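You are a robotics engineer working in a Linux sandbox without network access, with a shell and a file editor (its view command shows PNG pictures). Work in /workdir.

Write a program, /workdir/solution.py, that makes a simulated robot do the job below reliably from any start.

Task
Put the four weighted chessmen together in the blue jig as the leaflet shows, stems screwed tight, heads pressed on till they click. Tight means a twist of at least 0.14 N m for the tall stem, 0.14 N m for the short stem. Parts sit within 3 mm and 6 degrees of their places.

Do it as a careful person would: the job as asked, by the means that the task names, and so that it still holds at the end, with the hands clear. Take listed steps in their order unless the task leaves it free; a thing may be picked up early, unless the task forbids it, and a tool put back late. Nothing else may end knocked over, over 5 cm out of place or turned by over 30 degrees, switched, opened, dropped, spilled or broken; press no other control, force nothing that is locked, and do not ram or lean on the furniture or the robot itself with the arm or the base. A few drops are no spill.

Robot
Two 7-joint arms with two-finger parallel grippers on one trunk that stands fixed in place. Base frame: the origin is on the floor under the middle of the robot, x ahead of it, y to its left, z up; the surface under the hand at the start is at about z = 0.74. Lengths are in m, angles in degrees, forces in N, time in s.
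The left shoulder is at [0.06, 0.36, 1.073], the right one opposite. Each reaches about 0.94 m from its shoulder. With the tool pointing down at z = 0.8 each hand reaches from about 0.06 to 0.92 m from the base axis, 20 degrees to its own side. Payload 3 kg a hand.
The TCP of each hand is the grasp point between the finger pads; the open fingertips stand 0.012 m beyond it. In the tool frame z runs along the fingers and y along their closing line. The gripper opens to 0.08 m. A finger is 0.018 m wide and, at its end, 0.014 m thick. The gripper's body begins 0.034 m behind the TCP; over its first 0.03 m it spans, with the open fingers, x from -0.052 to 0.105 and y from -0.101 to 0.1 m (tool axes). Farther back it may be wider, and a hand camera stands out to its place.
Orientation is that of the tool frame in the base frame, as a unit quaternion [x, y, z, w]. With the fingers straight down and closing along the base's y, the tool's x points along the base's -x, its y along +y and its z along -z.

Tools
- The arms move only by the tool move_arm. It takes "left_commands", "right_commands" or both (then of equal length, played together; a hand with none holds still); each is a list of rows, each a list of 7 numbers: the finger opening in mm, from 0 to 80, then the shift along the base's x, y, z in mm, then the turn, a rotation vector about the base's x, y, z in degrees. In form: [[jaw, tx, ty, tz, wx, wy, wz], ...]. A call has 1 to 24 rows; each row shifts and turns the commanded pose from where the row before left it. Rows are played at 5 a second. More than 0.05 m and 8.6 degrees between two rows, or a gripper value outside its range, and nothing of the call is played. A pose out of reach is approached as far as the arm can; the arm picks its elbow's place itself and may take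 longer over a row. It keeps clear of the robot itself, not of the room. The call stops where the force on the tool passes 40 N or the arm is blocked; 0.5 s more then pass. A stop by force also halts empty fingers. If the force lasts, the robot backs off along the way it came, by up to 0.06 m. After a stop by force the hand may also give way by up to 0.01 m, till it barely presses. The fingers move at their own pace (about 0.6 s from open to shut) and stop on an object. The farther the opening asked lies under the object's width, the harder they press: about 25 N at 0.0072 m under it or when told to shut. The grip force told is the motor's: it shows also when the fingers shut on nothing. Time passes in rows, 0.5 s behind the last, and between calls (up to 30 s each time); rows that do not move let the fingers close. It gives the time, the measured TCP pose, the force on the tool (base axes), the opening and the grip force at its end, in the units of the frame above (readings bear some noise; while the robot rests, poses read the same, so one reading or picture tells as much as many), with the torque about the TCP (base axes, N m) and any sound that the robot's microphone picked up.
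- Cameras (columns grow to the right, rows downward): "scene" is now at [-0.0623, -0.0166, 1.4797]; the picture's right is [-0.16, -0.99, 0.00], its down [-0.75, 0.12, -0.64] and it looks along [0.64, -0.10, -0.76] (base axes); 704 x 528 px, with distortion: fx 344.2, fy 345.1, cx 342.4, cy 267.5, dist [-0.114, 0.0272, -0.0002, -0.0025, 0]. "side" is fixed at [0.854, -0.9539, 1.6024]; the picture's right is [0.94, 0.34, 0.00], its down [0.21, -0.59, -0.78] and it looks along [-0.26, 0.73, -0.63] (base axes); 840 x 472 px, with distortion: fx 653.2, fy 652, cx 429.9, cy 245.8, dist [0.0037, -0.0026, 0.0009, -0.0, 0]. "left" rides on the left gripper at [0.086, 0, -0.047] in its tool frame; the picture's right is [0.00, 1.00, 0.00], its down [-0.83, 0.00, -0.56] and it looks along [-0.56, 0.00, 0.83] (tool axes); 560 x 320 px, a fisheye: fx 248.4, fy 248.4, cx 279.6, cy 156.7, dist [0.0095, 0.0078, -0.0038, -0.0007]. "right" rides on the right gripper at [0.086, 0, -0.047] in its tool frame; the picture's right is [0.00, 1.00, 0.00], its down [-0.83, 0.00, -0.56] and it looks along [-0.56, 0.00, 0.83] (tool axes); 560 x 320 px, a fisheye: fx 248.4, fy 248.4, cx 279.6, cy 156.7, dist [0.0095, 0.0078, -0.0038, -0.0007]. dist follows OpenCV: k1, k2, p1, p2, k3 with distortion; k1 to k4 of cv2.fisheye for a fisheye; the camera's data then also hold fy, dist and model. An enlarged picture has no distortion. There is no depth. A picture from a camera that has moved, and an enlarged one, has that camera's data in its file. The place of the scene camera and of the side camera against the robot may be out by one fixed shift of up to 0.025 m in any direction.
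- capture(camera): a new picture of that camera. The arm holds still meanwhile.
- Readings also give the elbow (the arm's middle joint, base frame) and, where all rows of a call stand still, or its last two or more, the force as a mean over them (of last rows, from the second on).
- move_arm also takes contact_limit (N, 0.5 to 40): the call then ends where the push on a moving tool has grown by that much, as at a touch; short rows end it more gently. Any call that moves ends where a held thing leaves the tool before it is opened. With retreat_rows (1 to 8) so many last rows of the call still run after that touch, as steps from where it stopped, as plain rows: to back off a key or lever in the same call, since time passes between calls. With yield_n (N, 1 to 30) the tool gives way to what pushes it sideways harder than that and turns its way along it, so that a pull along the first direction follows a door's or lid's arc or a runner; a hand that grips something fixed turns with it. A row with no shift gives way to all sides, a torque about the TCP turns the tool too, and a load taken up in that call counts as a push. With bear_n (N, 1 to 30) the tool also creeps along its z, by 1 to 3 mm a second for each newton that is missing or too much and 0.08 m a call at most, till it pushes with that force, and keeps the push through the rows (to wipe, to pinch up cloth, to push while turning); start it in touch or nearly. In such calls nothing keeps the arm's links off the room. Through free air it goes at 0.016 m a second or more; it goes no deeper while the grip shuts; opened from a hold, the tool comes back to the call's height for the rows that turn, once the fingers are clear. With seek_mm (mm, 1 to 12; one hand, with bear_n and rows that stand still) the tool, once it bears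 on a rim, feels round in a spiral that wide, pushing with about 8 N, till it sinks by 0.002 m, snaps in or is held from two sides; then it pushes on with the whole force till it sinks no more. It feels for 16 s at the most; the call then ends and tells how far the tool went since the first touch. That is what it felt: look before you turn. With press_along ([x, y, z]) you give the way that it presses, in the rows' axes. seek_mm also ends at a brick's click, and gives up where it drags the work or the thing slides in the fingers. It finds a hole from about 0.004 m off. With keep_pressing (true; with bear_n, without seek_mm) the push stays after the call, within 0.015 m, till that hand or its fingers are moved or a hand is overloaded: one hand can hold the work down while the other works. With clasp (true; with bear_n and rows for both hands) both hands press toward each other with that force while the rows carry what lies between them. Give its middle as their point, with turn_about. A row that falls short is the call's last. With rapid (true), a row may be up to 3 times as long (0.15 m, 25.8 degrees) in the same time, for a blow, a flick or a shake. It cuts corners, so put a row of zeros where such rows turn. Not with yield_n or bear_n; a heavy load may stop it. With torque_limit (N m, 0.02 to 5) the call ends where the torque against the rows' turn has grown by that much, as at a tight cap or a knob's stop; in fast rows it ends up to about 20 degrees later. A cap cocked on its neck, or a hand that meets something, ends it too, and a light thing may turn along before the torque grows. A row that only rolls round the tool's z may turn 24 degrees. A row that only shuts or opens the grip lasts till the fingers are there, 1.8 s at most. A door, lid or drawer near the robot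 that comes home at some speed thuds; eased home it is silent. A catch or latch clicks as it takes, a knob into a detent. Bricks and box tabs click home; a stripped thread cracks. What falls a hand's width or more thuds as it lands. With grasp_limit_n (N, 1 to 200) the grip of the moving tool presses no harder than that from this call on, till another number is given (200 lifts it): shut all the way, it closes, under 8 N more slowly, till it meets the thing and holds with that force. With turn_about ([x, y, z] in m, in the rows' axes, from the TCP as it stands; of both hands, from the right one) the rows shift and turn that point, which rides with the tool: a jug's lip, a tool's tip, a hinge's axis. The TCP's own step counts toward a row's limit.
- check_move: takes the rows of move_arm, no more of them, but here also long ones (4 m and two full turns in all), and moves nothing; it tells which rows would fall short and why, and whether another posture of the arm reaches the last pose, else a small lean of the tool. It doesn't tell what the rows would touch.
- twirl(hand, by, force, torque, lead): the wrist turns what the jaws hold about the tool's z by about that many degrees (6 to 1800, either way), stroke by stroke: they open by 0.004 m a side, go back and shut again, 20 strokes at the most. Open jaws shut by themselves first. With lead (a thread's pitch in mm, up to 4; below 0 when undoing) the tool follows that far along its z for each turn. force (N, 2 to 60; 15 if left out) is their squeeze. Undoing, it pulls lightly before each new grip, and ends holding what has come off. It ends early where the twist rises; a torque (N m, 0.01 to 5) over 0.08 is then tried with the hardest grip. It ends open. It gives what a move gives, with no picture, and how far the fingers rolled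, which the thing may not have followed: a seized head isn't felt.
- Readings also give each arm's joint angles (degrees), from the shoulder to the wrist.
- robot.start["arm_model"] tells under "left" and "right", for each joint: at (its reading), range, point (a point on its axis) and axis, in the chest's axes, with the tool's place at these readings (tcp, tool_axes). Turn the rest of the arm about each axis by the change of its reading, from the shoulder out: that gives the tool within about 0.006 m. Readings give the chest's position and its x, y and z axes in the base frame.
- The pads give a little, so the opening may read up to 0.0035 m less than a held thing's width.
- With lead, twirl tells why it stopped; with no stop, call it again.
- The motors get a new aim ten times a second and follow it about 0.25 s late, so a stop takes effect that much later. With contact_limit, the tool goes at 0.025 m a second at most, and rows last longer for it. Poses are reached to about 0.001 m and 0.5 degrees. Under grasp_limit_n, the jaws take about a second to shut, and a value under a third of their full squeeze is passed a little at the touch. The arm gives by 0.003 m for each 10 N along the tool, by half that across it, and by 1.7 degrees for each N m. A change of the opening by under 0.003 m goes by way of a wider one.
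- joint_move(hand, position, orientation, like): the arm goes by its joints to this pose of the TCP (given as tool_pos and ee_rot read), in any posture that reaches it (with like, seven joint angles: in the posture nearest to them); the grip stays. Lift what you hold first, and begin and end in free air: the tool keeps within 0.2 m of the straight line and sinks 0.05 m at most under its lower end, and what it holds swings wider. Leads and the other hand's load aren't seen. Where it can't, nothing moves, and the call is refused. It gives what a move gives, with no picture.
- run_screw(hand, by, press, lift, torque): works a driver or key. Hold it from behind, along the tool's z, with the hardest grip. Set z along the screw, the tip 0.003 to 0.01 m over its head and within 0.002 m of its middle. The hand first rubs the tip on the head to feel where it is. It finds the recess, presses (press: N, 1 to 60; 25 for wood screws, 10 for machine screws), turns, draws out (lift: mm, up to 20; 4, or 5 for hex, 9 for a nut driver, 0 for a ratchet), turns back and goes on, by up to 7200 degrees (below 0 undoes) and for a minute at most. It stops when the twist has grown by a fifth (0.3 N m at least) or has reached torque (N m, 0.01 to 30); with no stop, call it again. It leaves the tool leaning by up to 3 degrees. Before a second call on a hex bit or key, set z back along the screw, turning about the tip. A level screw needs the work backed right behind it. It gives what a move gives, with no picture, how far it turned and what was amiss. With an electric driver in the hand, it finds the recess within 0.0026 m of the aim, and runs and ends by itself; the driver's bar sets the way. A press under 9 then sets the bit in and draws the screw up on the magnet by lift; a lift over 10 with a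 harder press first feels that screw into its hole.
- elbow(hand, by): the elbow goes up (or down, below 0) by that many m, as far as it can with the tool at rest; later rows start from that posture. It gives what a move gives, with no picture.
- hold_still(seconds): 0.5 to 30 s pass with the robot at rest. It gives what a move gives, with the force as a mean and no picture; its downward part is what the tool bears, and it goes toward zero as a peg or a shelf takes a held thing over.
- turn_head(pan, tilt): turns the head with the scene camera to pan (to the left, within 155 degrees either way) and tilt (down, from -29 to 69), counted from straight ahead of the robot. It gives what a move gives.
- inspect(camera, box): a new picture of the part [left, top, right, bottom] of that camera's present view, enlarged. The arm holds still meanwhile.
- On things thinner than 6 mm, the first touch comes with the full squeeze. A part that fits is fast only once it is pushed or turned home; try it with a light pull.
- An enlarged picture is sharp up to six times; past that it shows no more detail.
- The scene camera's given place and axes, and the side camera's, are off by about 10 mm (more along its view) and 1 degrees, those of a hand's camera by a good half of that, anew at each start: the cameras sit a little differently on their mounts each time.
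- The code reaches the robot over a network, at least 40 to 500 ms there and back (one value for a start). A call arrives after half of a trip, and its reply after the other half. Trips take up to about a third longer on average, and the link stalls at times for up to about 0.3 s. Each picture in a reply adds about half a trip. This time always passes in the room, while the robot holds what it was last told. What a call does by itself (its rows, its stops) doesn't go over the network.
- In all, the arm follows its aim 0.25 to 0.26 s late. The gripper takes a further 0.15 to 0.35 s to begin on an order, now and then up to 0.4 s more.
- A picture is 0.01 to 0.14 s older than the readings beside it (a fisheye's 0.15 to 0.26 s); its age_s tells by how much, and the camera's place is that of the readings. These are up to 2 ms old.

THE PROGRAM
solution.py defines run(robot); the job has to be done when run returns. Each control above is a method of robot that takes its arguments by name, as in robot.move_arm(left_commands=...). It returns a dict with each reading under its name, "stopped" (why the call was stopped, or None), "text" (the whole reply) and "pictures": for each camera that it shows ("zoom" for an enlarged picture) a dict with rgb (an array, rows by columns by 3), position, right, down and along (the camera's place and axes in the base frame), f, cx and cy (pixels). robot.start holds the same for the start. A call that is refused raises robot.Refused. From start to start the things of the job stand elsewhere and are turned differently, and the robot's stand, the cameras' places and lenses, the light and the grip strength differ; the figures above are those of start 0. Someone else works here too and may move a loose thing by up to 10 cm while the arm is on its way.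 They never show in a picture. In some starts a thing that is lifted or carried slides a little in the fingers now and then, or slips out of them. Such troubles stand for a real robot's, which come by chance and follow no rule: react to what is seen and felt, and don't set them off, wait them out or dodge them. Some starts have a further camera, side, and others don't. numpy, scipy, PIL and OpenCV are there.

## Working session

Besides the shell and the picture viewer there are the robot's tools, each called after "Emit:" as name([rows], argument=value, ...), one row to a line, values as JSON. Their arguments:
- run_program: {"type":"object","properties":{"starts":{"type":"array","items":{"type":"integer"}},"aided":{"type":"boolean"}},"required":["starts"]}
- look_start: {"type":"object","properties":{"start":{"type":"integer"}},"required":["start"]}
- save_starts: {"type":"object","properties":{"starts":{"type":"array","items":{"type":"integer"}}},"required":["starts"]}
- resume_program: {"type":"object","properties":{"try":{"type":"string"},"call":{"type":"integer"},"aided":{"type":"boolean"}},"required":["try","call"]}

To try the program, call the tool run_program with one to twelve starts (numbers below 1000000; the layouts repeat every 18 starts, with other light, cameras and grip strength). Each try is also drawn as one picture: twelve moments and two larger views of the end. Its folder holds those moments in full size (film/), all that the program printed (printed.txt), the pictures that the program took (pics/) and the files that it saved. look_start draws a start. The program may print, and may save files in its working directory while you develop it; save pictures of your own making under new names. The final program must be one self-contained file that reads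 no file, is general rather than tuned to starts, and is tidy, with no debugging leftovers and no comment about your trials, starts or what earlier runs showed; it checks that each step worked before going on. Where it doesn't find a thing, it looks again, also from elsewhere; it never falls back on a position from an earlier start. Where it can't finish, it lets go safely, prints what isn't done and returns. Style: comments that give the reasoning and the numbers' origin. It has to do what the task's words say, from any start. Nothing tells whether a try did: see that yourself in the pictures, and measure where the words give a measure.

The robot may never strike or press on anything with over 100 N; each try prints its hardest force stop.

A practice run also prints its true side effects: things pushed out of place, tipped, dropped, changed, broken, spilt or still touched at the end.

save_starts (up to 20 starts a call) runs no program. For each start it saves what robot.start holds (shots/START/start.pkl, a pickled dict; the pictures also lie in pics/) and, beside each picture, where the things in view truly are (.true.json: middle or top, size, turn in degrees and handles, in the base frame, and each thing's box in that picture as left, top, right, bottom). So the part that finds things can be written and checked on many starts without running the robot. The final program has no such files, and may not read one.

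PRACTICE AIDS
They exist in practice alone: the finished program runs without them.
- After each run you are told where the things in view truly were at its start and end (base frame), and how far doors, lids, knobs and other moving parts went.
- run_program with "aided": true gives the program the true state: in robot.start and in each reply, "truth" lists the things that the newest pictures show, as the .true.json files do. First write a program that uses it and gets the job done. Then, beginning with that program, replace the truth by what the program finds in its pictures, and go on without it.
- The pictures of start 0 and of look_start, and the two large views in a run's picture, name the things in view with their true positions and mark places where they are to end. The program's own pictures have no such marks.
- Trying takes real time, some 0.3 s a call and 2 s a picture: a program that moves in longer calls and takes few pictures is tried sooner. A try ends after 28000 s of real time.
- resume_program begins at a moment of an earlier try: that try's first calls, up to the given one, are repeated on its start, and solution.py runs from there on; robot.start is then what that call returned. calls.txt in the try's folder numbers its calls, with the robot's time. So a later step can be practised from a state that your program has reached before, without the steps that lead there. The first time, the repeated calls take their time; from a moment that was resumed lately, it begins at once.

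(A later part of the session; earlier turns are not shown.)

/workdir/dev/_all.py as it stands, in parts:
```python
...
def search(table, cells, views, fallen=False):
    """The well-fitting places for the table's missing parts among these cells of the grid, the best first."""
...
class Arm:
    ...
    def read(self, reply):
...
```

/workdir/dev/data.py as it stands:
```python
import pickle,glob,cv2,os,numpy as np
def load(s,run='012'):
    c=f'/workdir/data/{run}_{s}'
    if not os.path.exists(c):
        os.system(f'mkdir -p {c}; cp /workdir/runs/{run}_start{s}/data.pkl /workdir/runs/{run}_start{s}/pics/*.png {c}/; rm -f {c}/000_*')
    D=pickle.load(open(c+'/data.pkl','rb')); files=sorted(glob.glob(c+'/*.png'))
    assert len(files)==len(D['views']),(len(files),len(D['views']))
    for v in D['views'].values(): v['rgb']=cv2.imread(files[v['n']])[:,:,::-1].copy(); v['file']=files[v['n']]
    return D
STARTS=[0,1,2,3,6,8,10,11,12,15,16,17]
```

Emit:
resume_program(try="014_start8", call=471, aided=true)

```text
start 8: the program ran to its end; ended at 1140 s after 67 calls; force stops 0; side effects: wm bishop stem is still touched; picture: runs/015_start8/film.png
truly, at the start (base frame, m): large foot middle [0.692, 0.09, 0.757], turned -35.0 degrees; large steel weight middle [0.614, 0.209, 0.745], turned 172.0 degrees; large foot middle [0.473, -0.092, 0.757], turned -157.0 degrees; large steel weight middle [0.603, -0.338, 0.745], turned -160.0 degrees; small foot middle [0.775, 0.127, 0.757], turned 128.0 degrees; small steel weight middle [0.435, 0.116, 0.745], turned -156.0 degrees; small foot middle [0.484, -0.013, 0.757], turned -91.0 degrees; small steel weight middle [0.495, 0.243, 0.745], turned -153.0 degrees; tall stem middle [0.721,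 -0.395, 0.78], turned -22.0 degrees; king head middle [0.749, -0.221, 0.763], turned -5.0 degrees; tall stem middle [0.414, -0.386, 0.78], turned 100.0 degrees; queen head middle [0.814, -0.077, 0.756], turned -44.0 degrees; short stem middle [0.533, -0.519, 0.77], turned 180.0 degrees; bishop head middle [0.725, -0.111, 0.764], turned -75.0 degrees; short stem middle [0.789, -0.277, 0.77], turned -158.0 degrees; rook head middle [0.509, -0.157, 0.754], turned -107.0 degrees
truly, at the end (base frame, m): large foot middle [0.594, 0.014, 0.765], turned -30.0 degrees; large steel weight middle [0.595, -0.062, 0.767], turned 173.0 degrees; large foot middle [0.594, -0.062, 0.765], turned -150.0 degrees; large steel weight middle [0.594, 0.013, 0.767], turned -162.0 degrees; small foot middle [0.589, -0.142, 0.77], turned 162.0 degrees; small steel weight middle [0.594, -0.213, 0.767], turned -171.0 degrees; small foot middle [0.594, -0.214, 0.765], turned -92.0 degrees; small steel weight middle [0.589, -0.141, 0.772], turned -162.0 degrees; tall stem middle [0.721, -0.395, 0.78], turned -22.0 degrees; king head middle [0.749, -0.221, 0.763], turned -5.0 degrees; tall stem middle [0.414, -0.386, 0.78], turned 100.0 degrees; queen head middle [0.814, -0.077, 0.756], turned -44.0 degrees; short stem middle [0.592, -0.138, 0.798], turned -84.0 degrees; bishop head middle [0.725, -0.111, 0.764], turned -75.0 degrees; short stem middle [0.594, -0.214, 0.792], turned 146.0 degrees; rook head middle [0.509, -0.157, 0.754], turned -107.0 degrees
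138.0, 765.0], -150.0, 1), ('small steel weight', [594.0, -138.0, 767.0], -105.0, 1), ('short stem', [594.0, -137.0, 793.0], -171.0, 1)] []
undo [ 594.8 -138.9  814.5] [0.0, -1.0, -0.2] 20.5 [('small foot', [594.0, -138.0, 770.0], -148.0, 1), ('small steel weight', [595.0, -138.0, 772.0], -103.0, 1), ('short stem', [594.0, -138.0, 798.0], 29.0, 1)] ['fingers rolled: -200.0', 'stopped: it has come off its thread and is still held']
twirl [ 593.5 -138.9  816.4] [-0.9, -0.4, -0.1] 32.8 [('small foot', [589.0, -140.0, 769.0], -102.0, 11), ('small steel weight', [589.0, -139.0, 771.0], -58.0, 11), ('short stem', [594.0, -138.0, 797.0], 35.0, 11)] ['fingers rolled: 720.0']
open [ 593.4 -138.9  816.4] [0.7, -0.1, -0.5] 37.5 [('small foot', [589.0, -140.0, 769.0], -102.0, 11), ('small steel weight', [589.0, -139.0, 771.0], -58.0, 11), ('short stem', [594.0, -138.0, 797.0], 35.0, 11)] []
rise [ 592.9 -140.2  828.8] [0.1, -0.1, -0.9] 37.5 [('small foot', [589.0, -140.0, 769.0], -102.0, 11), ('small steel weight', [589.0, -139.0, 771.0], -58.0, 11), ('short stem', [594.0, -138.0, 797.0], 35.0, 11)] []
shut [ 593.  -139.9  829.1] [-0.9, 0.2, 1.4] 20.0 [('small foot', [590.0, -140.0, 770.0], -95.0, 8), ('small steel weight', [589.0, -140.0, 772.0], -55.0, 8), ('short stem', [593.0, -138.0, 797.0], 42.0, 8)] []
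undo [ 594.6 -137.9  822.9] [0.3, 0.2, 0.0] 20.1 [('small foot', [598.0, -137.0, 776.0], 76.0, 8), ('small steel weight', [598.0, -138.0, 778.0], 116.0, 8), ('short stem', [595.0, -140.0, 804.0], -138.0, 8)] ['fingers rolled: -180.0', 'stopped: it has come off its thread and is still held']
twirl [ 594.7 -138.2  822.8] [0.4, 0.6, 0.5] 32.7 [('small foot', [589.0, -142.0, 769.0], 162.0, 12), ('small steel weight', [590.0, -141.0, 771.0], -162.0, 12), ('short stem', [594.0, -139.0, 797.0], -83.0, 12)] ['fingers rolled: 720.0']
open [ 594.7 -138.2  822.7] [-0.6, -0.2, -0.3] 38.2 [('small foot', [589.0, -142.0, 769.0], 162.0, 12), ('small steel weight', [590.0, -141.0, 771.0], -162.0, 12), ('short stem', [594.0, -139.0, 797.0], -83.0, 12)] []
rise [ 594.2 -138.5  835. ] [0.5, -0.8, -0.6] 38.2 [('small foot', [589.0, -142.0, 769.0], 162.0, 12), ('small steel weight', [590.0, -141.0, 771.0], -162.0, 12), ('short stem', [594.0, -139.0, 797.0], -83.0, 12)] []
shut [ 594.1 -138.2  835.1] [0.2, 0.1, -0.3] 4.9 [('small foot', [589.0, -142.0, 770.0], 162.0, 10), ('small steel weight', [589.0, -141.0, 772.0], -162.0, 10), ('short stem', [592.0, -138.0, 798.0], -84.0, 10)] []
```

```bash
cd /workdir; cat runs/015_start8/printed.txt | sed "s/'small //g; s/steel //g" | cut -c1-260
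```

```text
start [ 593.3 -137.5  805.9] [-0.7, 0.2, 0.2] 24.1 [(foot', [594.0, -138.0, 765.0], 150.0, 0), (weight', [594.0, -138.0, 767.0], -153.0, 0), ('short stem', [594.0, -138.0, 794.0], 67.0, 0)] []
twirl [ 594.1 -137.8  804.3] [-0.5, 0.9, 0.0] 24.7 [(foot', [594.0, -137.0, 765.0], 150.0, 0), (weight', [593.0, -137.0, 767.0], -164.0, 0), ('short stem', [594.0, -137.0, 792.0], 128.0, 0)] ['fingers rolled: 310.0', 'stopped: the twist at the wrist rose to th
open [ 594.1 -137.8  804.2] [-0.3, 0.3, 0.2] 37.3 [(foot', [594.0, -137.0, 765.0], 150.0, 0), (weight', [593.0, -137.0, 767.0], -164.0, 0), ('short stem', [594.0, -137.0, 792.0], 128.0, 0)] []
rise [ 593.8 -138.   816.9] [-0.3, -0.7, 0.1] 37.3 [(foot', [594.0, -137.0, 765.0], 150.0, 0), (weight', [593.0, -137.0, 767.0], -164.0, 0), ('short stem', [594.0, -137.0, 792.0], 128.0, 0)] []
shut [ 593.9 -137.9  816.9] [-0.9, -0.5, -0.2] 20.4 [(foot', [594.0, -138.0, 765.0], 150.0, 0), (weight', [594.0, -138.0, 767.0], -164.0, 0), ('short stem', [594.0, -138.0, 792.0], 128.0, 0)] []
undo [ 594.4 -137.2  810.2] [0.5, -1.0, -1.3] 14.3 [(foot', [594.0, -137.0, 772.0], 152.0, 1), (weight', [594.0, -137.0, 774.0], -162.0, 1), ('short stem', [594.0, -137.0, 801.0], -30.0, 1)] ['fingers rolled: -200.0', 'stopped: it has come off its thread and i
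twirl [ 593.5 -137.4  808.5] [-0.4, 0.2, -0.2] 24.0 [(foot', [594.0, -138.0, 765.0], -150.0, 0), (weight', [595.0, -138.0, 767.0], -105.0, 0), ('short stem', [594.0, -138.0, 792.0], -171.0, 0)] ['fingers rolled: 517.0', 'stopped: the twist at the wrist rose to
open [ 593.5 -137.4  808.5] [0.8, -0.5, -0.3] 37.5 [(foot', [594.0, -138.0, 765.0], -150.0, 0), (weight', [595.0, -138.0, 767.0], -105.0, 0), ('short stem', [594.0, -138.0, 792.0], -171.0, 0)] []
rise [ 593.1 -137.7  821.5] [-0.3, -0.8, -0.1] 37.5 [(foot', [594.0, -138.0, 765.0], -150.0, 0), (weight', [595.0, -138.0, 767.0], -105.0, 0), ('short stem', [594.0, -138.0, 792.0], -171.0, 0)] []
shut [ 593.2 -137.5  821.4] [-0.1, 0.0, 0.4] 20.1 [(foot', [594.0, -138.0, 765.0], -150.0, 1), (weight', [594.0, -138.0, 767.0], -105.0, 1), ('short stem', [594.0, -137.0, 793.0], -171.0, 1)] []
undo [ 594.8 -138.9  814.5] [0.0, -1.0, -0.2] 20.5 [(foot', [594.0, -138.0, 770.0], -148.0, 1), (weight', [595.0, -138.0, 772.0], -103.0, 1), ('short stem', [594.0, -138.0, 798.0], 29.0, 1)] ['fingers rolled: -200.0', 'stopped: it has come off its thread and i
twirl [ 593.5 -138.9  816.4] [-0.9, -0.4, -0.1] 32.8 [(foot', [589.0, -140.0, 769.0], -102.0, 11), (weight', [589.0, -139.0, 771.0], -58.0, 11), ('short stem', [594.0, -138.0, 797.0], 35.0, 11)] ['fingers rolled: 720.0']
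open [ 593.4 -138.9  816.4] [0.7, -0.1, -0.5] 37.5 [(foot', [589.0, -140.0, 769.0], -102.0, 11), (weight', [589.0, -139.0, 771.0], -58.0, 11), ('short stem', [594.0, -138.0, 797.0], 35.0, 11)] []
rise [ 592.9 -140.2  828.8] [0.1, -0.1, -0.9] 37.5 [(foot', [589.0, -140.0, 769.0], -102.0, 11), (weight', [589.0, -139.0, 771.0], -58.0, 11), ('short stem', [594.0, -138.0, 797.0], 35.0, 11)] []
shut [ 593.  -139.9  829.1] [-0.9, 0.2, 1.4] 20.0 [(foot', [590.0, -140.0, 770.0], -95.0, 8), (weight', [589.0, -140.0, 772.0], -55.0, 8), ('short stem', [593.0, -138.0, 797.0], 42.0, 8)] []
undo [ 594.6 -137.9  822.9] [0.3, 0.2, 0.0] 20.1 [(foot', [598.0, -137.0, 776.0], 76.0, 8), (weight', [598.0, -138.0, 778.0], 116.0, 8), ('short stem', [595.0, -140.0, 804.0], -138.0, 8)] ['fingers rolled: -180.0', 'stopped: it has come off its thread and is s
twirl [ 594.7 -138.2  822.8] [0.4, 0.6, 0.5] 32.7 [(foot', [589.0, -142.0, 769.0], 162.0, 12), (weight', [590.0, -141.0, 771.0], -162.0, 12), ('short stem', [594.0, -139.0, 797.0], -83.0, 12)] ['fingers rolled: 720.0']
open [ 594.7 -138.2  822.7] [-0.6, -0.2, -0.3] 38.2 [(foot', [589.0, -142.0, 769.0], 162.0, 12), (weight', [590.0, -141.0, 771.0], -162.0, 12), ('short stem', [594.0, -139.0, 797.0], -83.0, 12)] []
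rise [ 594.2 -138.5  835. ] [0.5, -0.8, -0.6] 38.2 [(foot', [589.0, -142.0, 769.0], 162.0, 12), (weight', [590.0, -141.0, 771.0], -162.0, 12), ('short stem', [594.0, -139.0, 797.0], -83.0, 12)] []
shut [ 594.1 -138.2  835.1] [0.2, 0.1, -0.3] 4.9 [(foot', [589.0, -142.0, 770.0], 162.0, 10), (weight', [589.0, -141.0, 772.0], -162.0, 10), ('short stem', [592.0, -138.0, 798.0], -84.0, 10)] []
```

```bash
cd /workdir/data; for f in 013/*/log.txt 014/*/log.txt; do python3 - $f <<'EOF'
import sys,re
L=open(sys.argv[1]).read().split('\n')
def P(l):
    m=re.search(r'\. (.) \[(.*?)\] F \[(.*?)\] Tz (\S+) o (\S+)',l)
    if not m: return None
    return m.group(1),[float(x) for x in m.group(2).split()],[float(x) for x in m.group(3).split()],float(m.group(4)),float(m.group(5))
for i,l in enumerate(L):
    if 'twist at the wrist rose' in l:
        a=P(l); b=P(L[i+1]); c=None
        pre=[x for x in L[max(0,i-6):i] if 'touched' in x or 'sought to' in x]
        prev=P(L[i-1]); 
        for k in range(i+2,i+16):
            q=P(L[k])
            if q and q[4]<30: c=q;break
        tw=next(x for x in L[i:] if ' twist ' in x and '  . ' not in x).split()[2]
        print(sys.argv[1][:6],a[0],re.search(r'rolled: (\S+?)\'',l).group(1),'z',prev and prev[1][2],a[1][2],'lean',a[1][4],'xy',a[1][:2],'F',a[2],'o',a[4],'| open Fz',b[2][2],'dz',round(b[1][2]-a[1][2],1),'| collar z',c and c[1][2],'o',c and c[4],'tw',tw, [x[7:] for x in pre][-1:])
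EOF
done
```

```text
014/1/ r 306.0 z 804.5 801.9 lean -0.1 xy [693.8, -213.5] F [-0.2, -0.3, 0.4] o 24.4 | open Fz 0.7 dz -0.1 | collar z 816.2 o 20.3 tw 0.27 ['sought to -0.02 [-0.9  1.2]']
014/1/ r 315.0 z 803.6 801.3 lean -1.2 xy [694.8, -138.1] F [-0.3, -0.9, 1.0] o 24.4 | open Fz 0.1 dz 0.0 | collar z 815.3 o 20.0 tw 0.25 ['sought to 1.18 [1.3 0.2]']
014/1/ r 322.0 z 819.4 818.8 lean -1.4 xy [695.1, -61.7] F [0.4, -0.4, -0.5] o 24.1 | open Fz -0.6 dz 0.0 | collar z 835.8 o 20.0 tw 0.33 ['touched at 0.39 [ 0.6 -0.1]']
014/1/ r 337.0 z 820.7 820.5 lean -0.3 xy [693.7, 13.0] F [-0.1, -0.4, 0.0] o 23.9 | open Fz -0.8 dz 0.0 | collar z 836.0 o 20.3 tw 0.21 ['touched at 0.4 [0.3 0.3]']
014/12 r 326.0 z 803.5 801.0 lean 0.4 xy [693.9, -64.2] F [-0.9, 0.9, -0.2] o 24.8 | open Fz 0.4 dz 0.0 | collar z 816.0 o 20.3 tw 0.4 ['touched at 0.09 [-0.9 -0.1]']
014/12 r 338.0 z 805.2 802.1 lean -0.3 xy [694.2, 12.0] F [0.8, 0.4, 0.2] o 24.6 | open Fz 0.0 dz 0.1 | collar z 815.4 o 20.6 tw 0.23 ['touched at -0.22 [-0.2  0.1]']
014/12 r 348.0 z 821.5 820.9 lean -0.9 xy [694.8, 87.1] F [-0.8, -0.3, -0.1] o 24.1 | open Fz -1.1 dz -0.1 | collar z 836.1 o 20.2 tw 0.31 ['touched at -0.3 [ 0.2 -0.6]']
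014/12 l 336.0 z 822.7 821.4 lean 0.3 xy [694.2, 164.0] F [0.0, -0.4, -0.2] o 24.1 | open Fz 0.8 dz 0.0 | collar z 836.8 o 20.4 tw 0.22 ['touched at 0.3 [-0.6 -2. ]']
014/16 r 353.0 z 805.8 802.9 lean -1.5 xy [594.4, -264.8] F [-0.5, 0.6, -0.8] o 24.6 | open Fz 0.3 dz 0.0 | collar z 816.1 o 20.2 tw 0.28 ['touched at -0.03 [ 0.7 -0.1]']
014/16 r 332.0 z 806.4 802.5 lean -0.9 xy [593.7, -188.7] F [0.0, -0.8, -0.3] o 24.5 | open Fz -0.3 dz 0.0 | collar z 816.4 o 21.0 tw 0.11 ['touched at 0.06 [-0.  -0.3]']
014/16 r 2.0 z 815.5 815.7 lean 0.2 xy [594.0, -189.2] F [-0.4, 0.3, -0.4] o 33.1 | open Fz -0.3 dz 0.0 | collar z 815.5 o 20.4 tw 0.07 []
014/16 r 9.0 z 816.1 816.5 lean 0.2 xy [593.6, -187.9] F [0.2, 0.4, 0.3] o 32.9 | open Fz -0.3 dz 0.0 | collar z 815.4 o 20.8 tw 0.09 []
014/16 r 337.0 z 801.1 801.5 lean 0.4 xy [593.8, -187.7] F [0.3, -1.0, 0.0] o 25.0 | open Fz 0.3 dz 0.0 | collar z 816.3 o 20.9 tw 0.21 []
014/2/ r 312.0 z 803.9 801.8 lean 0.3 xy [644.7, -214.3] F [-0.2, -0.2, 0.0] o 24.8 | open Fz 0.3 dz 0.0 | collar z 816.2 o 20.2 tw 0.29 ['touched at 1.37 [0.5 0. ]']
014/2/ r 362.0 z 803.4 801.7 lean -0.3 xy [644.0, -138.3] F [0.3, 0.7, 0.5] o 25.2 | open Fz 0.6 dz 0.0 | collar z 816.1 o 20.4 tw 0.3 ['touched at -0.03 [0.9 0.3]']
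014/2/ r 306.0 z 822.8 822.0 lean 1.1 xy [643.2, -62.3] F [-1.1, -0.1, 1.5] o 24.1 | open Fz 3.8 dz 0.5 | collar z 836.6 o 14.0 tw 0.02 ['sought to 0.4 [1.4 2. ]']
014/4/ r 290.0 z 803.7 801.4 lean -0.3 xy [594.2, -213.4] F [-0.8, 0.3, 0.1] o 25.1 | open Fz 0.0 dz 0.0 | collar z 816.0 o 20.2 tw 0.28 ['touched at -0.23 [ 0.5 -0.1]']
014/4/ r 309.0 z 806.1 803.7 lean 0.7 xy [594.1, -139.4] F [0.3, 0.2, -0.3] o 24.8 | open Fz -0.5 dz 0.0 | collar z 815.5 o 20.2 tw 0.18 ['touched at 0.28 [-1.2  0.4]']
014/8/ r 334.0 z 803.5 801.6 lean -0.8 xy [594.6, -213.5] F [0.4, 1.2, -0.2] o 24.6 | open Fz 0.0 dz 0.1 | collar z 815.9 o 20.4 tw 0.18 ['touched at -0.73 [-0.4  0.3]']
014/8/ r 310.0 z 803.3 802.0 lean -0.1 xy [593.9, -137.1] F [0.2, 0.0, 1.4] o 24.6 | open Fz 1.5 dz 0.4 | collar z 815.8 o 14.5 tw -0.03 ['touched at -0.16 [1.3 1.1]']Traceback (most recent call last):
  File "<stdin>", line 15, in <module>
StopIteration
Traceback (most recent call last):
  File "<stdin>", line 15, in <module>
StopIteration
Traceback (most recent call last):
  File "<stdin>", line 15, in <module>
StopIteration
Traceback (most recent call last):
  File "<stdin>", line 15, in <module>
StopIteration
```

```bash
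cd /workdir/data; python3 - <<'EOF'
import pickle, numpy as np
for s,t0,xy in (('8',800,(594,-138)),('2',1100,(644,-62)),('4',960,(594,-62)),('16',1380,(594,-112))):
    D=pickle.load(open(f'014/{s}/data.pkl','rb'))
    print('==',s); k=0
    for n,p in enumerate(D['pics'],1):
        if p['t']>t0 and k<9:
            k+=1
            print(n,round(p['t']),p['camera'],[(t['name'][-6:],(np.array(t['centre'])*1000).round().astype(int).tolist(),t['yaw'],t['tilt']) for t in p['truth'] if np.hypot(*(np.array(t['centre'][:2])*1000-xy))<60 ])
EOF
sed -n 514,530p 014/8/log.txt | cut -c1-200; ls 014/8/pics | sed -n 200,230p | tr '\n' ' '
```

```text
== 8
104 808 right [('l foot', [594, -138, 765], 150.0, 0), ('weight', [594, -138, 767], -152.0, 0), ('t stem', [594, -139, 832], 180.0, 0)]
105 808 right [('l foot', [594, -138, 765], 150.0, 0), ('weight', [594, -138, 767], -152.0, 0), ('t stem', [594, -139, 832], 180.0, 0)]
106 1223 right [('l foot', [604, -139, 841], -140.0, 2), ('weight', [604, -139, 843], -81.0, 2), ('t stem', [605, -139, 868], -164.0, 2)]
107 1223 right [('l foot', [604, -139, 841], -140.0, 2), ('weight', [604, -139, 843], -81.0, 2), ('t stem', [605, -139, 868], -164.0, 2)]
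108 1229 right [('l foot', [595, -129, 842], -50.0, 3), ('weight', [595, -128, 844], 9.0, 3), ('t stem', [595, -127, 869], -74.0, 3)]
109 1229 right [('l foot', [595, -129, 842], -50.0, 3), ('weight', [595, -128, 844], 9.0, 3), ('t stem', [595, -127, 869], -74.0, 3)]
110 1237 right [('l foot', [593, -148, 841], 130.0, 2), ('weight', [593, -148, 843], -171.0, 2), ('t stem', [593, -149, 869], 106.0, 2)]
111 1237 right [('l foot', [593, -148, 841], 130.0, 2), ('weight', [593, -148, 843], -171.0, 2), ('t stem', [593, -149, 869], 106.0, 2)]
112 1243 scene []
== 2
120 1102 right [('e foot', [644, -61, 765], 150.0, 0), ('weight', [644, -61, 767], -73.0, 0), ('l stem', [644, -63, 833], 67.0, 0)]
121 1102 right [('e foot', [644, -61, 765], 150.0, 0), ('weight', [644, -61, 767], -73.0, 0), ('l stem', [644, -63, 833], 67.0, 0)]
122 1368 right [('e foot', [665, -31, 770], 24.0, 0), ('weight', [665, -31, 772], 160.0, 0), ('l stem', [665, -31, 807], -113.0, 0)]
123 1368 right [('e foot', [665, -31, 770], 24.0, 0), ('weight', [665, -31, 772], 160.0, 0), ('l stem', [665, -31, 807], -113.0, 0)]
124 1374 right [('e foot', [665, -31, 770], 24.0, 0), ('weight', [665, -31, 772], 160.0, 0), ('l stem', [665, -31, 807], -113.0, 0)]
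125 1374 right [('e foot', [665, -31, 770], 24.0, 0), ('weight', [665, -31, 772], 160.0, 0), ('l stem', [665, -31, 807], -113.0, 0)]
126 1382 right [('e foot', [665, -31, 770], 24.0, 0), ('weight', [665, -31, 772], 160.0, 0), ('l stem', [665, -31, 807], -113.0, 0)]
127 1382 right [('e foot', [665, -31, 770], 24.0, 0), ('weight', [665, -31, 772], 160.0, 0), ('l stem', [665, -31, 807], -113.0, 0)]
128 1389 scene [('e foot', [665, -31, 770], 24.0, 0), ('weight', [665, -31, 772], 160.0, 0), ('l stem', [665, -31, 807], -113.0, 0)]
== 4
116 965 right [('weight', [595, -61, 767], 37.0, 0), ('e foot', [594, -61, 765], 30.0, 0), ('l stem', [594, -63, 842], -96.0, 1)]
117 965 right [('weight', [595, -61, 767], 37.0, 0), ('e foot', [594, -61, 765], 30.0, 0), ('l stem', [594, -63, 842], -96.0, 1)]
118 1278 right [('weight', [587, -41, 772], -56.0, 0), ('e foot', [587, -41, 770], -61.0, 0), ('l stem', [587, -41, 807], 145.0, 0)]
119 1278 right [('weight', [587, -41, 772], -56.0, 0), ('e foot', [587, -41, 770], -61.0, 0), ('l stem', [587, -41, 807], 145.0, 0)]
120 1283 right [('weight', [587, -41, 772], -56.0, 0), ('e foot', [587, -41, 770], -61.0, 0), ('l stem', [587, -41, 807], 145.0, 0)]
121 1283 right [('weight', [587, -41, 772], -56.0, 0), ('e foot', [587, -41, 770], -61.0, 0), ('l stem', [587, -41, 807], 145.0, 0)]
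122 1290 right [('weight', [587, -41, 772], -56.0, 0), ('e foot', [587, -41, 770], -61.0, 0), ('l stem', [587, -41, 807], 145.0, 0)]
123 1290 right [('weight', [587, -41, 772], -56.0, 0), ('e foot', [587, -41, 770], -61.0, 0), ('l stem', [587, -41, 807], 145.0, 0)]
124 1295 scene [('weight', [587, -41, 772], -56.0, 0), ('e foot', [587, -41, 770], -61.0, 0), ('l stem', [587, -41, 807], 145.0, 0)]
== 16
153 1387 right [('e foot', [594, -112, 765], -150.0, 0), ('weight', [594, -112, 767], -36.0, 0), ('l stem', [592, -114, 840], 21.0, 0)]
154 1387 right [('e foot', [594, -112, 765], -150.0, 0), ('weight', [594, -112, 767], -36.0, 0), ('l stem', [592, -114, 840], 21.0, 0)]
155 1630 right [('e foot', [596, -90, 770], -160.0, 0), ('weight', [596, -89, 772], -47.0, 0), ('l stem', [596, -90, 808], 76.0, 0)]
156 1630 right [('e foot', [596, -90, 770], -160.0, 0), ('weight', [596, -89, 772], -47.0, 0), ('l stem', [596, -90, 808], 76.0, 0)]
157 1635 right [('e foot', [596, -90, 770], -160.0, 0), ('weight', [596, -89, 772], -47.0, 0), ('l stem', [596, -90, 808], 76.0, 0)]
158 1635 right [('e foot', [596, -90, 770], -160.0, 0), ('weight', [596, -89, 772], -47.0, 0), ('l stem', [596, -90, 808], 76.0, 0)]
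159 1643 right [('e foot', [596, -90, 770], -160.0, 0), ('weight', [596, -89, 772], -47.0, 0), ('l stem', [596, -90, 808], 76.0, 0)]
160 1643 right [('e foot', [596, -90, 770], -160.0, 0), ('weight', [596, -89, 772], -47.0, 0), ('l stem', [596, -90, 808], 76.0, 0)]
161 1649 scene [('e foot', [596, -90, 770], -160.0, 0), ('weight', [596, -89, 772], -47.0, 0), ('l stem', [596, -90, 808], 76.0, 0)]
1215.2 TROUBLE ('bishop', 2) the white short stem does not come tight
1216.5   . r [ 593.9 -137.7  816.2   95.8    0.1] F [-0.1  0.2 -0.9] Tz -0.03 o 38.2 q [ 16. 120. -63.] 
1217.5   . r [ 593.9 -137.6  816.2   95.8    0.1] F [-0.3 -0.2 -1. ] Tz -0.02 o 38.2 q [ 16. 120. -63.] 
1219.5   . r [ 593.6 -138.2  929.5   95.8    0.1] F [ 0.  -1.3 -0.6] Tz -0.01 o 38.2 q [ 21. 120. -68.] 
1221.6   . r [ 593.8 -138.4  877.1   95.8   -0. ] F [ 0.2  0.7 -0.4] Tz 0.03 o 37.5 q [ 19. 121. -65.] 
1222.9   . r [ 593.8 -138.4  877.1   95.8   -0. ] F [ 0.1  0.1 -0.3] Tz -0.01 o 37.5 q [ 19. 121. -65.] 
1222.9 at home white short stem pic 107 score 0.1 moved [-0.1 -0.   0.5] [ 0. -0.  0.] true-found [  0.4 -75.7  -2.3] yaw 56 tilt 0
1227.3   . r [ 593.7 -138.7  877.5  186.1   -0.1] F [ 0.1  0.  -0.4] Tz 0.0 o 37.5 q [  33.  121. -149.] 
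1228.7   . r [ 593.7 -138.5  877.6  185.8   -0.1] F [ 0.1 -0.2  0.2] Tz -0.02 o 37.5 q [  33.  121. -149.] 
1228.7 at home white short stem pic 109 score 0.13 moved [ 0.2 -0.7  3.1] [ 0.  0. -0.] true-found [  0.1 -75.1  -4.9] yaw 56 tilt 0
1235.5   . r [ 594.2 -137.5  877.6    5.5   -0.1] F [-0.2  0.3 -0.7] Tz -0.01 o 37.5 q [  3. 121.  19.] 
1236.8   . r [ 594.  -137.6  877.4    5.8   -0.2] F [ 0.3 -1.1  0. ] Tz -0.01 o 37.5 q [  3. 121.  18.] 
1236.8 at home white short stem pic 111 score 0.09 moved [-0.1  0.1 -1.2] [0. 0. 0.] true-found [  0.4 -75.8  -0.5] yaw 56 tilt 0
1238.9   . r [ 594.2 -137.9  900.4    5.8   -0.1] F [ 0.9  0.6 -0.3] Tz -0.02 o 37.5 q [  4. 121.  18.] 
1240.3   . r [ 593.  -138.2 1000.2    5.7   -0.2] F [ 0.2  0.5 -0.4] Tz 0.01 o 37.5 q [  4. 118.  17.] 
1242.8   . r [ 379.7 -479.7 1129.6    0.2    0.1] F [ 0.5 -0.4 -1.7] Tz -0.07 o 37.5 q [ -0. 146. -20.] 
1253.7   . l [ 640.   130.6 1048.9   29.9  -15. ] F [0.2 0.  0. ] Tz 0.02 o 42.7 q [25. 93. 50.] 
1162_zoom.png 1165_right.json 1165_right.png 1166_zoom.json 1166_zoom.png 1175_scene.json 1175_scene.png 1176_zoom.json 1176_zoom.png 1177_zoom.json 1177_zoom.png 1178_zoom.json 1178_zoom.png 1179_zoom.json 1179_zoom.png 117_right.json 117_right.png 1180_zoom.json 1180_zoom.png 1181_zoom.json 1181_zoom.png 1182_zoom.json 1182_zoom.png 1183_zoom.json 1183_zoom.png 1186_left.json 1186_left.png 1189_left.json 1189_left.png 1192_left.json 1192_left.png 
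```

```bash
cd /workdir/data/014; for s in 1 12 16 5 17; do echo "== $s"; grep -n -B7 "TROUBLE" $s/log.txt | grep -v "^--" | cut -c1-230 | head -$([ $s = 12 ] && echo 34 || echo 8); done
```

```text
== 1
278- 500.4   . l [ 836.    96.4  759.6 -180.2  -16. ] F [-0.1  0.8  0.2] Tz 0.0 o 38.0 q [  30.   54. -141.] 
279- 501.4   . l [ 835.9   96.2  758.6 -180.2  -16. ] F [ 0.  -0.9  0. ] Tz -0.01 o 38.0 q [  30.   54. -141.] 
280- 502.6   . l [ 835.7   95.9  757.1 -180.2  -16. ] F [-0.1 -0.2 -0.4] Tz -0.01 o 38.0 q [  30.   54. -141.] 
281- 503.9   . l [ 835.8   96.2  757.4 -180.   -16. ] F [-0.5 -0.1 -0.2] Tz 0.01 o 21.3 q [  30.   54. -141.] 
282- 503.9 gripped steel small weight width 23.0 opening 21.3
283- 507.2   . l [ 835.2   96.   776.  -180.2  -15.9] F [-1.1  1.  -1.1] Tz -0.01 o 21.3 q [  30.   57. -141.] 
284- 510.0   . l [ 749.2  -24.1  800.  -179.8  -16.2] F [-0.3 -1.3  2.2] Tz 0.02 o 0.0 q [  31.   70. -124.] ['stopped in row 10 (left hand): the held thing left the tool; the commanded pose is now the measured one']
285: 510.0 TROUBLE ('rook', 1) the left hand was stopped: stopped in row 10 (left hand): the held thing left the tool; the commanded pose is now the measured one
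== 12
84- 200.3   . l [792.2 288.5 760.4 -70.6  -0.1] F [0.8 1.  0.3] Tz -0.01 o 55.0 q [  9.  75. -60.] 
85- 201.2   . l [794.  288.4 760.  -70.6  -0. ] F [ 0.   0.  -0.2] Tz -0.03 o 55.0 q [  9.  75. -60.] 
86- 202.2   . l [794.  288.4 760.1 -70.6  -0.1] F [ 0.1 -0.4 -0.1] Tz 0.0 o 55.0 q [  9.  75. -60.] 
87- 203.2   . l [793.2 288.9 759.9 -70.6  -0.1] F [0.4 0.3 0.4] Tz 0.02 o 55.0 q [  9.  75. -60.] 
88- 204.9   . l [793.2 288.7 759.6 -70.6  -0.1] F [0.3 0.5 0. ] Tz -0.01 o 0.1 q [  9.  75. -60.] 
89- 204.9 gripped black small foot width 40.0 opening 0.1
90- 206.5   . l [793.2 288.7 759.6 -70.6  -0.1] F [ 0.3 -0.2 -0.5] Tz 0.01 o 55.3 q [  9.  75. -60.] 
91: 206.5 TROUBLE ('rook', 0) the fingers did not find the black small foot
454- 746.3   . l [674.7 415.3 754.7 -75.    0.1] F [-0.2  0.5 -0.3] Tz 0.0 o 42.9 q [  8. 110. -73.] 
455- 747.3   . l [675.4 413.8 754.9 -75.    0.1] F [ 0.5 -0.4  0.6] Tz -0.02 o 42.9 q [  8. 110. -73.] 
456- 748.2   . l [675.4 413.9 755.  -75.    0.1] F [-1.  -0.1  0. ] Tz 0.02 o 42.9 q [  8. 110. -73.] 
457- 750.1   . l [675.2 414.  755.4 -75.   -0. ] F [ 0.1 -0.3  0.5] Tz 0.0 o 26.3 q [  8. 109. -73.] 
458- 750.1 gripped steel large weight width 28.0 opening 26.3
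459- 751.7   . l [675.7 414.  764.1 -75.    0.2] F [-0.7  0.2 -1.5] Tz -0.01 o 26.3 q [  8. 110. -73.] 
460- 755.1   . l [694.3 162.8 807.8 -74.8  -0.5] F [0.8 0.2 0.3] Tz 0.02 o 0.0 q [ 10.  99. -51.] 
461: 755.1 TROUBLE ('king', 1) the steel large weight has slipped out of the fingers
981-1884.4   . r [694.6  87.6 874.6  89.9   0. ] F [-0.4  0.4 -0.1] Tz 0.03 o 26.4 q [ 15.  60. -49.] 
982-1886.5   . r [694.9  88.2 868.2  89.9   0.1] F [-1.2 -0.9 -0.9] Tz 0.04 o 26.4 q [ 15.  60. -49.] ["stopped in row 5 (right hand): the force on the tool changed by as much as was asked; the commanded pose now lies on the row's
983-1886.5 touched at 0.5 [0.9 0.1]
984-1889.3   . r [696.3  89.9 861.7  90.    0.4] F [-4.  -2.1 15. ] Tz 0.04 o 26.4 q [ 15.  60. -49.] ['heard: snap']
985-1889.3 pressed to -0.2 True
986-1891.5   . r [695.8  89.8 862.   90.    0.4] F [0.7 0.1 0.3] Tz 0.0 o 43.1 q [ 15.  60. -49.] 
987-1893.0   . r [694.7  87.8 879.8  89.8   0.1] F [ 0.5 -0.4 -0.1] Tz -0.01 o 43.1 q [ 15.  60. -49.] 
988:1893.0 TROUBLE ('queen', 3) the right hand fell short of its pose
== 16
311- 520.1   . l [ 553.3   96.4  785.6 -119.7    0.5] F [-0.4 -0.2  0.6] Tz 0.01 o 43.2 q [ 15. 123. -81.] 
312- 521.1   . l [ 552.9   96.8  785.5 -120.2   -0.2] F [-0.8  0.2  0.1] Tz -0.01 o 43.2 q [ 14. 124. -80.] 
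313- 523.0   . l [ 552.7   97.   755.8 -120.2   -0.2] F [0.2 0.2 0.5] Tz -0.05 o 43.2 q [ 12. 122. -79.] 
314- 524.0   . l [ 552.7   97.   755.  -120.2   -0.2] F [ 0.3  0.6 -0.9] Tz 0.0 o 43.2 q [ 12. 122. -79.] 
315- 525.4   . l [ 552.7   97.   755.2 -120.2   -0.2] F [ 0.7  0.4 -1. ] Tz -0.02 o 0.0 q [ 12. 122. -79.] 
316- 525.4 gripped steel large weight width 28.0 opening 0.0
317- 526.8   . l [ 552.7   97.1  755.1 -120.2   -0.2] F [ 1.2 -0.3  0.1] Tz 0.02 o 43.0 q [ 12. 122. -79.] 
318: 526.8 TROUBLE ('queen', 1) the fingers did not find the steel large weight
== 5
212- 324.8   . l [751.6 317.6 760.3 -54.4   0.2] F [ 0.7 -1.1 -1. ] Tz 0.02 o 60.8 q [  5.  90. -48.] 
213- 325.6   . l [752.4 318.  760.2 -54.4   0.2] F [-0.3  0.9  0.5] Tz -0.01 o 60.8 q [  5.  90. -48.] 
214- 326.4   . l [752.2 317.8 761.6 -54.4   0.2] F [ 0.5 -0.8 -0.7] Tz -0.03 o 60.8 q [  5.  90. -48.] 
215- 328.1   . l [751.5 317.7 761.2 -54.4   0.1] F [ 0.5 -0.4  0.2] Tz -0.04 o 45.0 q [  5.  90. -48.] 
216- 328.1 gripped white large foot width 46.0 opening 45.0
217- 330.1   . l [751.6 318.6 780.3 -54.4   0.1] F [ 0.   0.  -0.9] Tz 0.03 o 45.0 q [  5.  91. -48.] 
218- 334.9   . l [593.3  15.2 784.9 -90.2   0. ] F [ 0.1  0.8 -0.1] Tz 0.02 o 0.0 q [ 14. 106. -47.] ['stopped in row 18 (left hand): the held thing left the tool; the commanded pose is now the measured one']
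219: 334.9 TROUBLE ('king', 0) the left hand was stopped: stopped in row 18 (left hand): the held thing left the tool; the commanded pose is now the measured one
== 17
122- 216.0   . l [389.4 256.7 810.  -84.4   0.1] F [-0.5  1.2 -1. ] Tz -0.03 o 54.9 q [ 12. 165. -64.] 
123- 218.6   . l [389.7 256.2 761.7 -84.4   0.1] F [ 0.7  0.2 -0.4] Tz -0.01 o 54.9 q [  1. 162. -56.] 
124- 219.4   . l [389.9 256.2 760.8 -84.3   0.2] F [-0.7  0.3  0.9] Tz 0.01 o 54.9 q [  1. 162. -56.] 
125- 221.2   . l [389.9 256.2 760.7 -84.4   0.1] F [-0.9  1.3 -0.3] Tz 0.03 o 38.5 q [  1. 162. -56.] 
126- 221.2 gripped white small foot width 40.0 opening 38.5
127- 223.2   . l [388.9 256.5 770.4 -84.4   0.1] F [-0.2 -0.2  0. ] Tz 0.01 o 38.5 q [  3. 163. -56.] 
128- 227.2   . l [588.5  19.5 790.7 -89.8  -0.2] F [-0.2  0.2  0.1] Tz 0.02 o 0.1 q [ 11. 108. -49.] ['stopped in row 16 (left hand): the held thing left the tool; the commanded pose is now the measured one']
129: 227.2 TROUBLE ('bishop', 0) the left hand was stopped: stopped in row 16 (left hand): the held thing left the tool; the commanded pose is now the measured one
```

```bash
cd /workdir/data/014; grep -n "stock\|TROUBLE\|locate\|  *move" 5/log.txt | sed -n 8,26p | cut -c1-330; echo;  grep -n "stock\|TROUBLE\|locate\|  *move" 17/log.txt | sed -n 4,22p | cut -c1-330; cat /workdir/dev/rp.py /workdir/dev/lib.py /workdir/dev/mont.py; python3 - <<'EOF'
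import pickle, numpy as np
for s,t0,nm in (('5',335,'large foot'),('17',228,'small foot')):
    D=pickle.load(open(f'{s}/data.pkl','rb'))
    k=0
    for n,p in enumerate(D['pics'],1):
        if p['t']>t0 and k<2:
            k+=1; print(n,p['camera'],[t for t in p['truth'] if t['name']==nm])
EOF
```

```text
123: 213.8 move white small foot [683.1 246.3 741.2] left [683.1 246.3 760.4 288.6   0. ] cost 40.0 to [ 594.  -137.3  749.2] 0.0
129: 225.5 locate white small foot pic 50 score 0.91 moved [ 0.2 -1.  -0. ] [0.1 0.  0.1] true-found [-0.3  0.7 -1.1] yaw 0 tilt 0
144: 246.6 in hand white small foot pic 52 score 0.9 moved [0. 0. 0.] [0. 0. 0.] true-found [-0.4  0.1 -0.8] yaw 0 tilt 0
163: 267.7 at home white small foot pic 54 score 0.62 moved [ 0.4 -0.9 -0.2] [-0.1 -0.  -0. ] true-found [-0.4  0.2 -1. ] yaw 0 tilt 0
164: 267.7 move black large foot [498.3 177.  741.2] left [498.4 177.  760.4 248.9   0. ] cost 0.0 to [594.  -61.3 749.2] 0.0
167: 274.3 locate black large foot pic 57 score 0.88 moved [-0.3 -0.9 -0.1] [ 0.1 -0.  -0.1] true-found [-0.   1.  -1.1] yaw 0 tilt 0
189: 298.3 in hand black large foot pic 59 score 0.84 moved [0. 0. 0.] [0. 0. 0.] true-found [-0.4 -0.9 -0.9] yaw 0 tilt 0
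198: 307.5 at home black large foot pic 61 score 0.65 moved [ 0.4 -0.9 -1.1] [-0.1 -0.1 -0.2] true-found [-0.4  0.2 -0. ] yaw 0 tilt 0
199: 307.5 move white large foot [752.  318.5 741.2] left [752.  318.5 760.4 305.7   0. ] cost 0.0 to [594.   14.7 749.2] 0.0
202: 313.7 locate white large foot pic 64 score 0.95 moved [ 0.1 -1.1 -0.1] [ 0.1  0.1 -0.2] true-found [-0.1  0.5 -1.1] yaw 0 tilt 0
219: 334.9 TROUBLE ('king', 0) the left hand was stopped: stopped in row 18 (left hand): the held thing left the tool; the commanded pose is now the measured one
249: 389.4 stock 12 weakest [] rack 0.8 missing [('large foot', 'white')] [array([ 706., -128.]), array([706., -70.]), array([ 706., -185.]), array([706., -13.]), array([621.,  81.]), array([ 290., -540.]), array([ 287., -584.]), array([ 286., -497.]), array([ 866., -564.])]
268: 450.8 stock 12 weakest [] rack 0.74 missing [('large foot', 'white')] [array([705., -70.]), array([ 706., -128.]), array([706., -13.]), array([ 706., -185.]), array([621.,  81.]), array([ 866., -564.]), array([ 328., -680.])]
287: 516.9 stock 12 weakest [] rack 0.74 missing [('large foot', 'white')] [array([ 706., -185.]), array([ 709., -128.]), array([709., -14.]), array([709., -71.]), array([620.,  81.]), array([ 328., -680.])]
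306: 581.2 TROUBLE ('king', 0) no white large foot is to be seen
336: 657.0 stock 12 weakest [] rack 0.75 missing [('large foot', 'white')] [array([ 706., -128.]), array([706., -70.]), array([706., -13.]), array([ 707., -184.]), array([621.,  81.]), array([290., 504.]), array([290., 560.]), array([ 904., -536.]), array([ 853., -582.])]
350: 710.6 stock 12 weakest [] rack 0.71 missing [('large foot', 'white')] [array([706., -70.]), array([ 706., -128.]), array([706., -13.]), array([ 707., -184.]), array([621.,  81.]), array([290., 504.]), array([290., 560.]), array([ 904., -536.]), array([ 853., -582.])]
367: 766.6 stock 12 weakest [] rack 0.72 missing [('large foot', 'white')] [array([ 708., -128.]), array([ 707., -184.]), array([709., -15.]), array([709., -71.]), array([621.,  82.]), array([290., 504.]), array([290., 560.]), array([ 904., -536.]), array([ 853., -582.])]
384: 819.6 TROUBLE ('king', 0) the white large foot is no longer where it was

96: 188.5 in hand black small foot pic 41 score 0.77 moved [0. 0. 0.] [0. 0. 0.] true-found [-0.4  1.  -0.4] yaw -1 tilt 0
109: 201.1 at home black small foot pic 43 score 0.68 moved [ 1.8 -0.9 -1.1] [0.  0.1 0.1] true-found [-0.3  1.6  0.1] yaw 0 tilt 0
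110: 201.1 move white small foot [389.9 257.4 741. ] left [389.9 257.4 760.2 275.1   0. ] cost 0.0 to [593.7  11.3 749. ] 0.0
113: 207.6 locate white small foot pic 46 score 0.95 moved [-0.1 -1.4 -0.1] [0.1 0.  0.3] true-found [ 0.1  1.  -1. ] yaw 0 tilt 0
129: 227.2 TROUBLE ('bishop', 0) the left hand was stopped: stopped in row 16 (left hand): the held thing left the tool; the commanded pose is now the measured one
159: 281.8 stock 15 weakest ['black large foot [735. 174. 741.] 0 0.61', 'black rook head [513.  34. 741.] 0 0.60', 'white small foot [528.  87. 768.] 135 0.52'] rack 0.82 missing [] []
160: 281.8 move white small foot [528.3  87.  767.6] left [535.9  88.3 768.5 190.3   0. ] cost 95.01 to [576. 312. 761.] 90.0
166: 326.4 locate white small foot pic 68 score 0.28 moved [ 1.4 -1.5 -0.6] [ 2.5  5.4 -8.1] true-found [-10.6   1.4   8.9] yaw 14 tilt 24
167: 326.4 TROUBLE ('bishop', 0) the white small foot is not where it was seen
197: 383.8 stock 15 weakest ['black rook head [513.  34. 741.] 0 0.55', 'white small foot [532.  87. 773.] 152 0.54'] rack 0.8 missing [] []
198: 383.8 move black rook head [513.3  34.5 741. ] right [513.3  34.5 760.  381.1   0. ] cost 150.0 to [ 408. -168.  741.] 0.0
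201: 434.3 locate black rook head pic 90 score 0.6 moved [-0.3  0.   0. ] [0.  0.  0.8] true-found [-0.   0.5 -1. ] yaw -1 tilt 0
212: 449.1 in hand black rook head pic 92 score 0.6 moved [0. 0. 0.] [0. 0. 0.] true-found [ 1.1 -0.  -0.6] yaw 0 tilt 0
218: 458.7 move white small foot [531.5  87.4 772.8] right [539.   87.3 771.4 179.3  16. ] cost 158.09 to [456.  48. 761.] 90.0
222: 475.3 locate white small foot pic 95 score 0.11 moved [ 0.9 -1.6 -0.1] [ 0.   1.9 -2.9] true-found [-9.6  3.2  6.3] yaw 4 tilt 24
223: 475.3 TROUBLE ('bishop', 0) the white small foot is not where it was seen
253: 531.0 stock 14 weakest [] rack 0.77 missing [('small foot', 'white')] [array([702.,  -6.]), array([702., -63.]), array([ 701., -119.]), array([538.,  87.]), array([699.,  45.])]
267: 584.6 stock 14 weakest [] rack 0.6 missing [('small foot', 'white')] [array([702.,  -6.]), array([ 701., -119.]), array([701., -63.]), array([698.,  45.]), array([539.,  87.])]
284: 638.2 stock 14 weakest [] rack 0.61 missing [('small foot', 'white')] [array([704.,  -6.]), array([ 702., -119.]), array([703., -63.]), array([539.,  87.]), array([700.,  45.])]
from lib import *
import pickle,glob,os
def replay(run,s):
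    d=f'/workdir/data/{run}/{s}'; D=pickle.load(open(d+'/data.pkl','rb'))
    files=[f for f in sorted(glob.glob(d+'/pics/*.png'),key=lambda f:int(os.path.basename(f).split('_')[0])) if not os.path.basename(f).startswith('000_')]
    assert len(files)==len(D['pics']),(len(files),len(D['pics']))
    D['files']=files
    if 'mounts' not in D:
        m={c:np.zeros(6) for c in ('scene','left','right')}; D['mounts']=m
        n=next(i for i,p in enumerate(D['pics']) if i>12 and p['camera']=='scene')
        V=[view(D,i+1) for i in range(n)]; V=[v for i,v in enumerate(V) if i<9 or v.lens.get('model')=='fisheye']
        j=calibrate(spot_jig(V[0],740),V[1:],m); D['jig']=(j.at,j.axes); pickle.dump(D,open(d+'/data.pkl','wb'))
    return D
def view(D,n):
    p=dict(D['pics'][n-1]); p['rgb']=cv2.imread(D['files'][n-1])[:,:,::-1].copy(); return View(p,p['camera'],D['mounts'][p['camera']])
def thing_of(f,which='found'): return Thing(KINDS[f['kind']],f['tone'],*f[which][:2])
import glob,sys
src=''.join(open(f).read() for f in sorted(glob.glob('/workdir/dev/src/*.py')))
open('/workdir/dev/_all.py','w').write(src)
sys.path.insert(0,'/workdir/dev')
from _all import *
from data import load,STARTS
from mont import mont
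def draw(view,things,scale=1,crop=None,color=(0,255,0)):
    im=cv2.resize(view.lens['rgb'][:,:,::-1],None,fx=scale,fy=scale,interpolation=cv2.INTER_CUBIC).copy()
    for t in things:
        if not view.shows(t.centre): continue
        for u in (view.project(outline_of(t,view)[0])+0.5)*scale-0.5: cv2.circle(im,(int(round(u[0])),int(round(u[1]))),0 if scale<3 else 1,color,-1)
    if crop is not None:
        c=(view.project(crop[0])*scale).astype(int); h=int(crop[1]*view.sharpness(crop[0])*scale)
        im=cv2.getRectSubPix(im,(2*h,2*h),(float(c[0]),float(c[1])))
    return im
def views_of(D,mounts):
    V={}
    for k,v in D['views'].items():
        cam=k.split('_')[0] if k.startswith(('left','right')) else 'scene'
        V[k]=View(v,cam,mounts[cam])
    return V
KINDS={k.name:k for k in (LARGE_FOOT,SMALL_FOOT,LARGE_WEIGHT,SMALL_WEIGHT,TALL_STEM,SHORT_STEM,KING,QUEEN,BISHOP,ROOK)}
def true_things(T,V=None):
    out=[]
    for t in T:
        k=KINDS[t['name'].replace('steel ','')]
        th=Thing(k,'steel',[t['centre'][0]*1000,t['centre'][1]*1000,t['foot_top_z'][0]*1000],about_z(t['yaw'])); th.true_tilt=t['tilt']
        if k.role!='weight' and V is not None:
            b=np.nanmedian([v.sample('black',th.centre[None])[0] for v in V.values()]); th.tone='white' if b>95 else 'black'
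        out.append(th)
    return out
import sys, cv2, numpy as np
def mont(files, out, cols, w=None):
    ims=[cv2.imread(f) if isinstance(f,str) else f for f in files]
    if w: ims=[cv2.resize(i,(w,int(i.shape[0]*w/i.shape[1])),interpolation=cv2.INTER_AREA) for i in ims]
    H=max(i.shape[0] for i in ims); W=max(i.shape[1] for i in ims)
    rows=(len(ims)+cols-1)//cols
    m=np.zeros((rows*H,cols*W,3),np.uint8)
    for k,i in enumerate(ims):
        m[k//cols*H:k//cols*H+i.shape[0],k%cols*W:k%cols*W+i.shape[1]]=i
        if isinstance(files[k],str): cv2.putText(m,files[k].split('/')[-1][:-4],(k%cols*W+4,k//cols*H+14),0,0.45,(0,0,255),1)
    cv2.imwrite(out,m)
if __name__=='__main__':
    mont(sys.argv[4:],sys.argv[1],int(sys.argv[2]),int(sys.argv[3]))
65 scene [{'name': 'large foot', 'centre': [0.623, 0.082, 0.76], 'size': [0.053, 0.046, 0.034], 'yaw': -16.0, 'tilt': 9, 'foot_top_z': [0.738, 0.783]}, {'name': 'large foot', 'centre': [0.594, -0.062, 0.765], 'size': [0.053, 0.046, 0.034], 'yaw': -150.0, 'tilt': 0, 'foot_top_z': [0.748, 0.782]}]
66 scene [{'name': 'large foot', 'centre': [0.623, 0.082, 0.76], 'size': [0.053, 0.046, 0.034], 'yaw': -16.0, 'tilt': 9, 'foot_top_z': [0.738, 0.783]}, {'name': 'large foot', 'centre': [0.594, -0.062, 0.765], 'size': [0.053, 0.046, 0.034], 'yaw': -150.0, 'tilt': 0, 'foot_top_z': [0.748, 0.782]}]
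47 scene [{'name': 'small foot', 'centre': [0.531, 0.089, 0.764], 'size': [0.046, 0.04, 0.034], 'yaw': -30.0, 'tilt': 24, 'foot_top_z': [0.736, 0.791]}, {'name': 'small foot', 'centre': [0.595, -0.064, 0.765], 'size': [0.046, 0.04, 0.034], 'yaw': -150.0, 'tilt': 0, 'foot_top_z': [0.748, 0.782]}]
48 scene [{'name': 'small foot', 'centre': [0.531, 0.089, 0.764], 'size': [0.046, 0.04, 0.034], 'yaw': -30.0, 'tilt': 24, 'foot_top_z': [0.736, 0.791]}, {'name': 'small foot', 'centre': [0.595, -0.064, 0.765], 'size': [0.046, 0.04, 0.034], 'yaw': -150.0, 'tilt': 0, 'foot_top_z': [0.748, 0.782]}]
```

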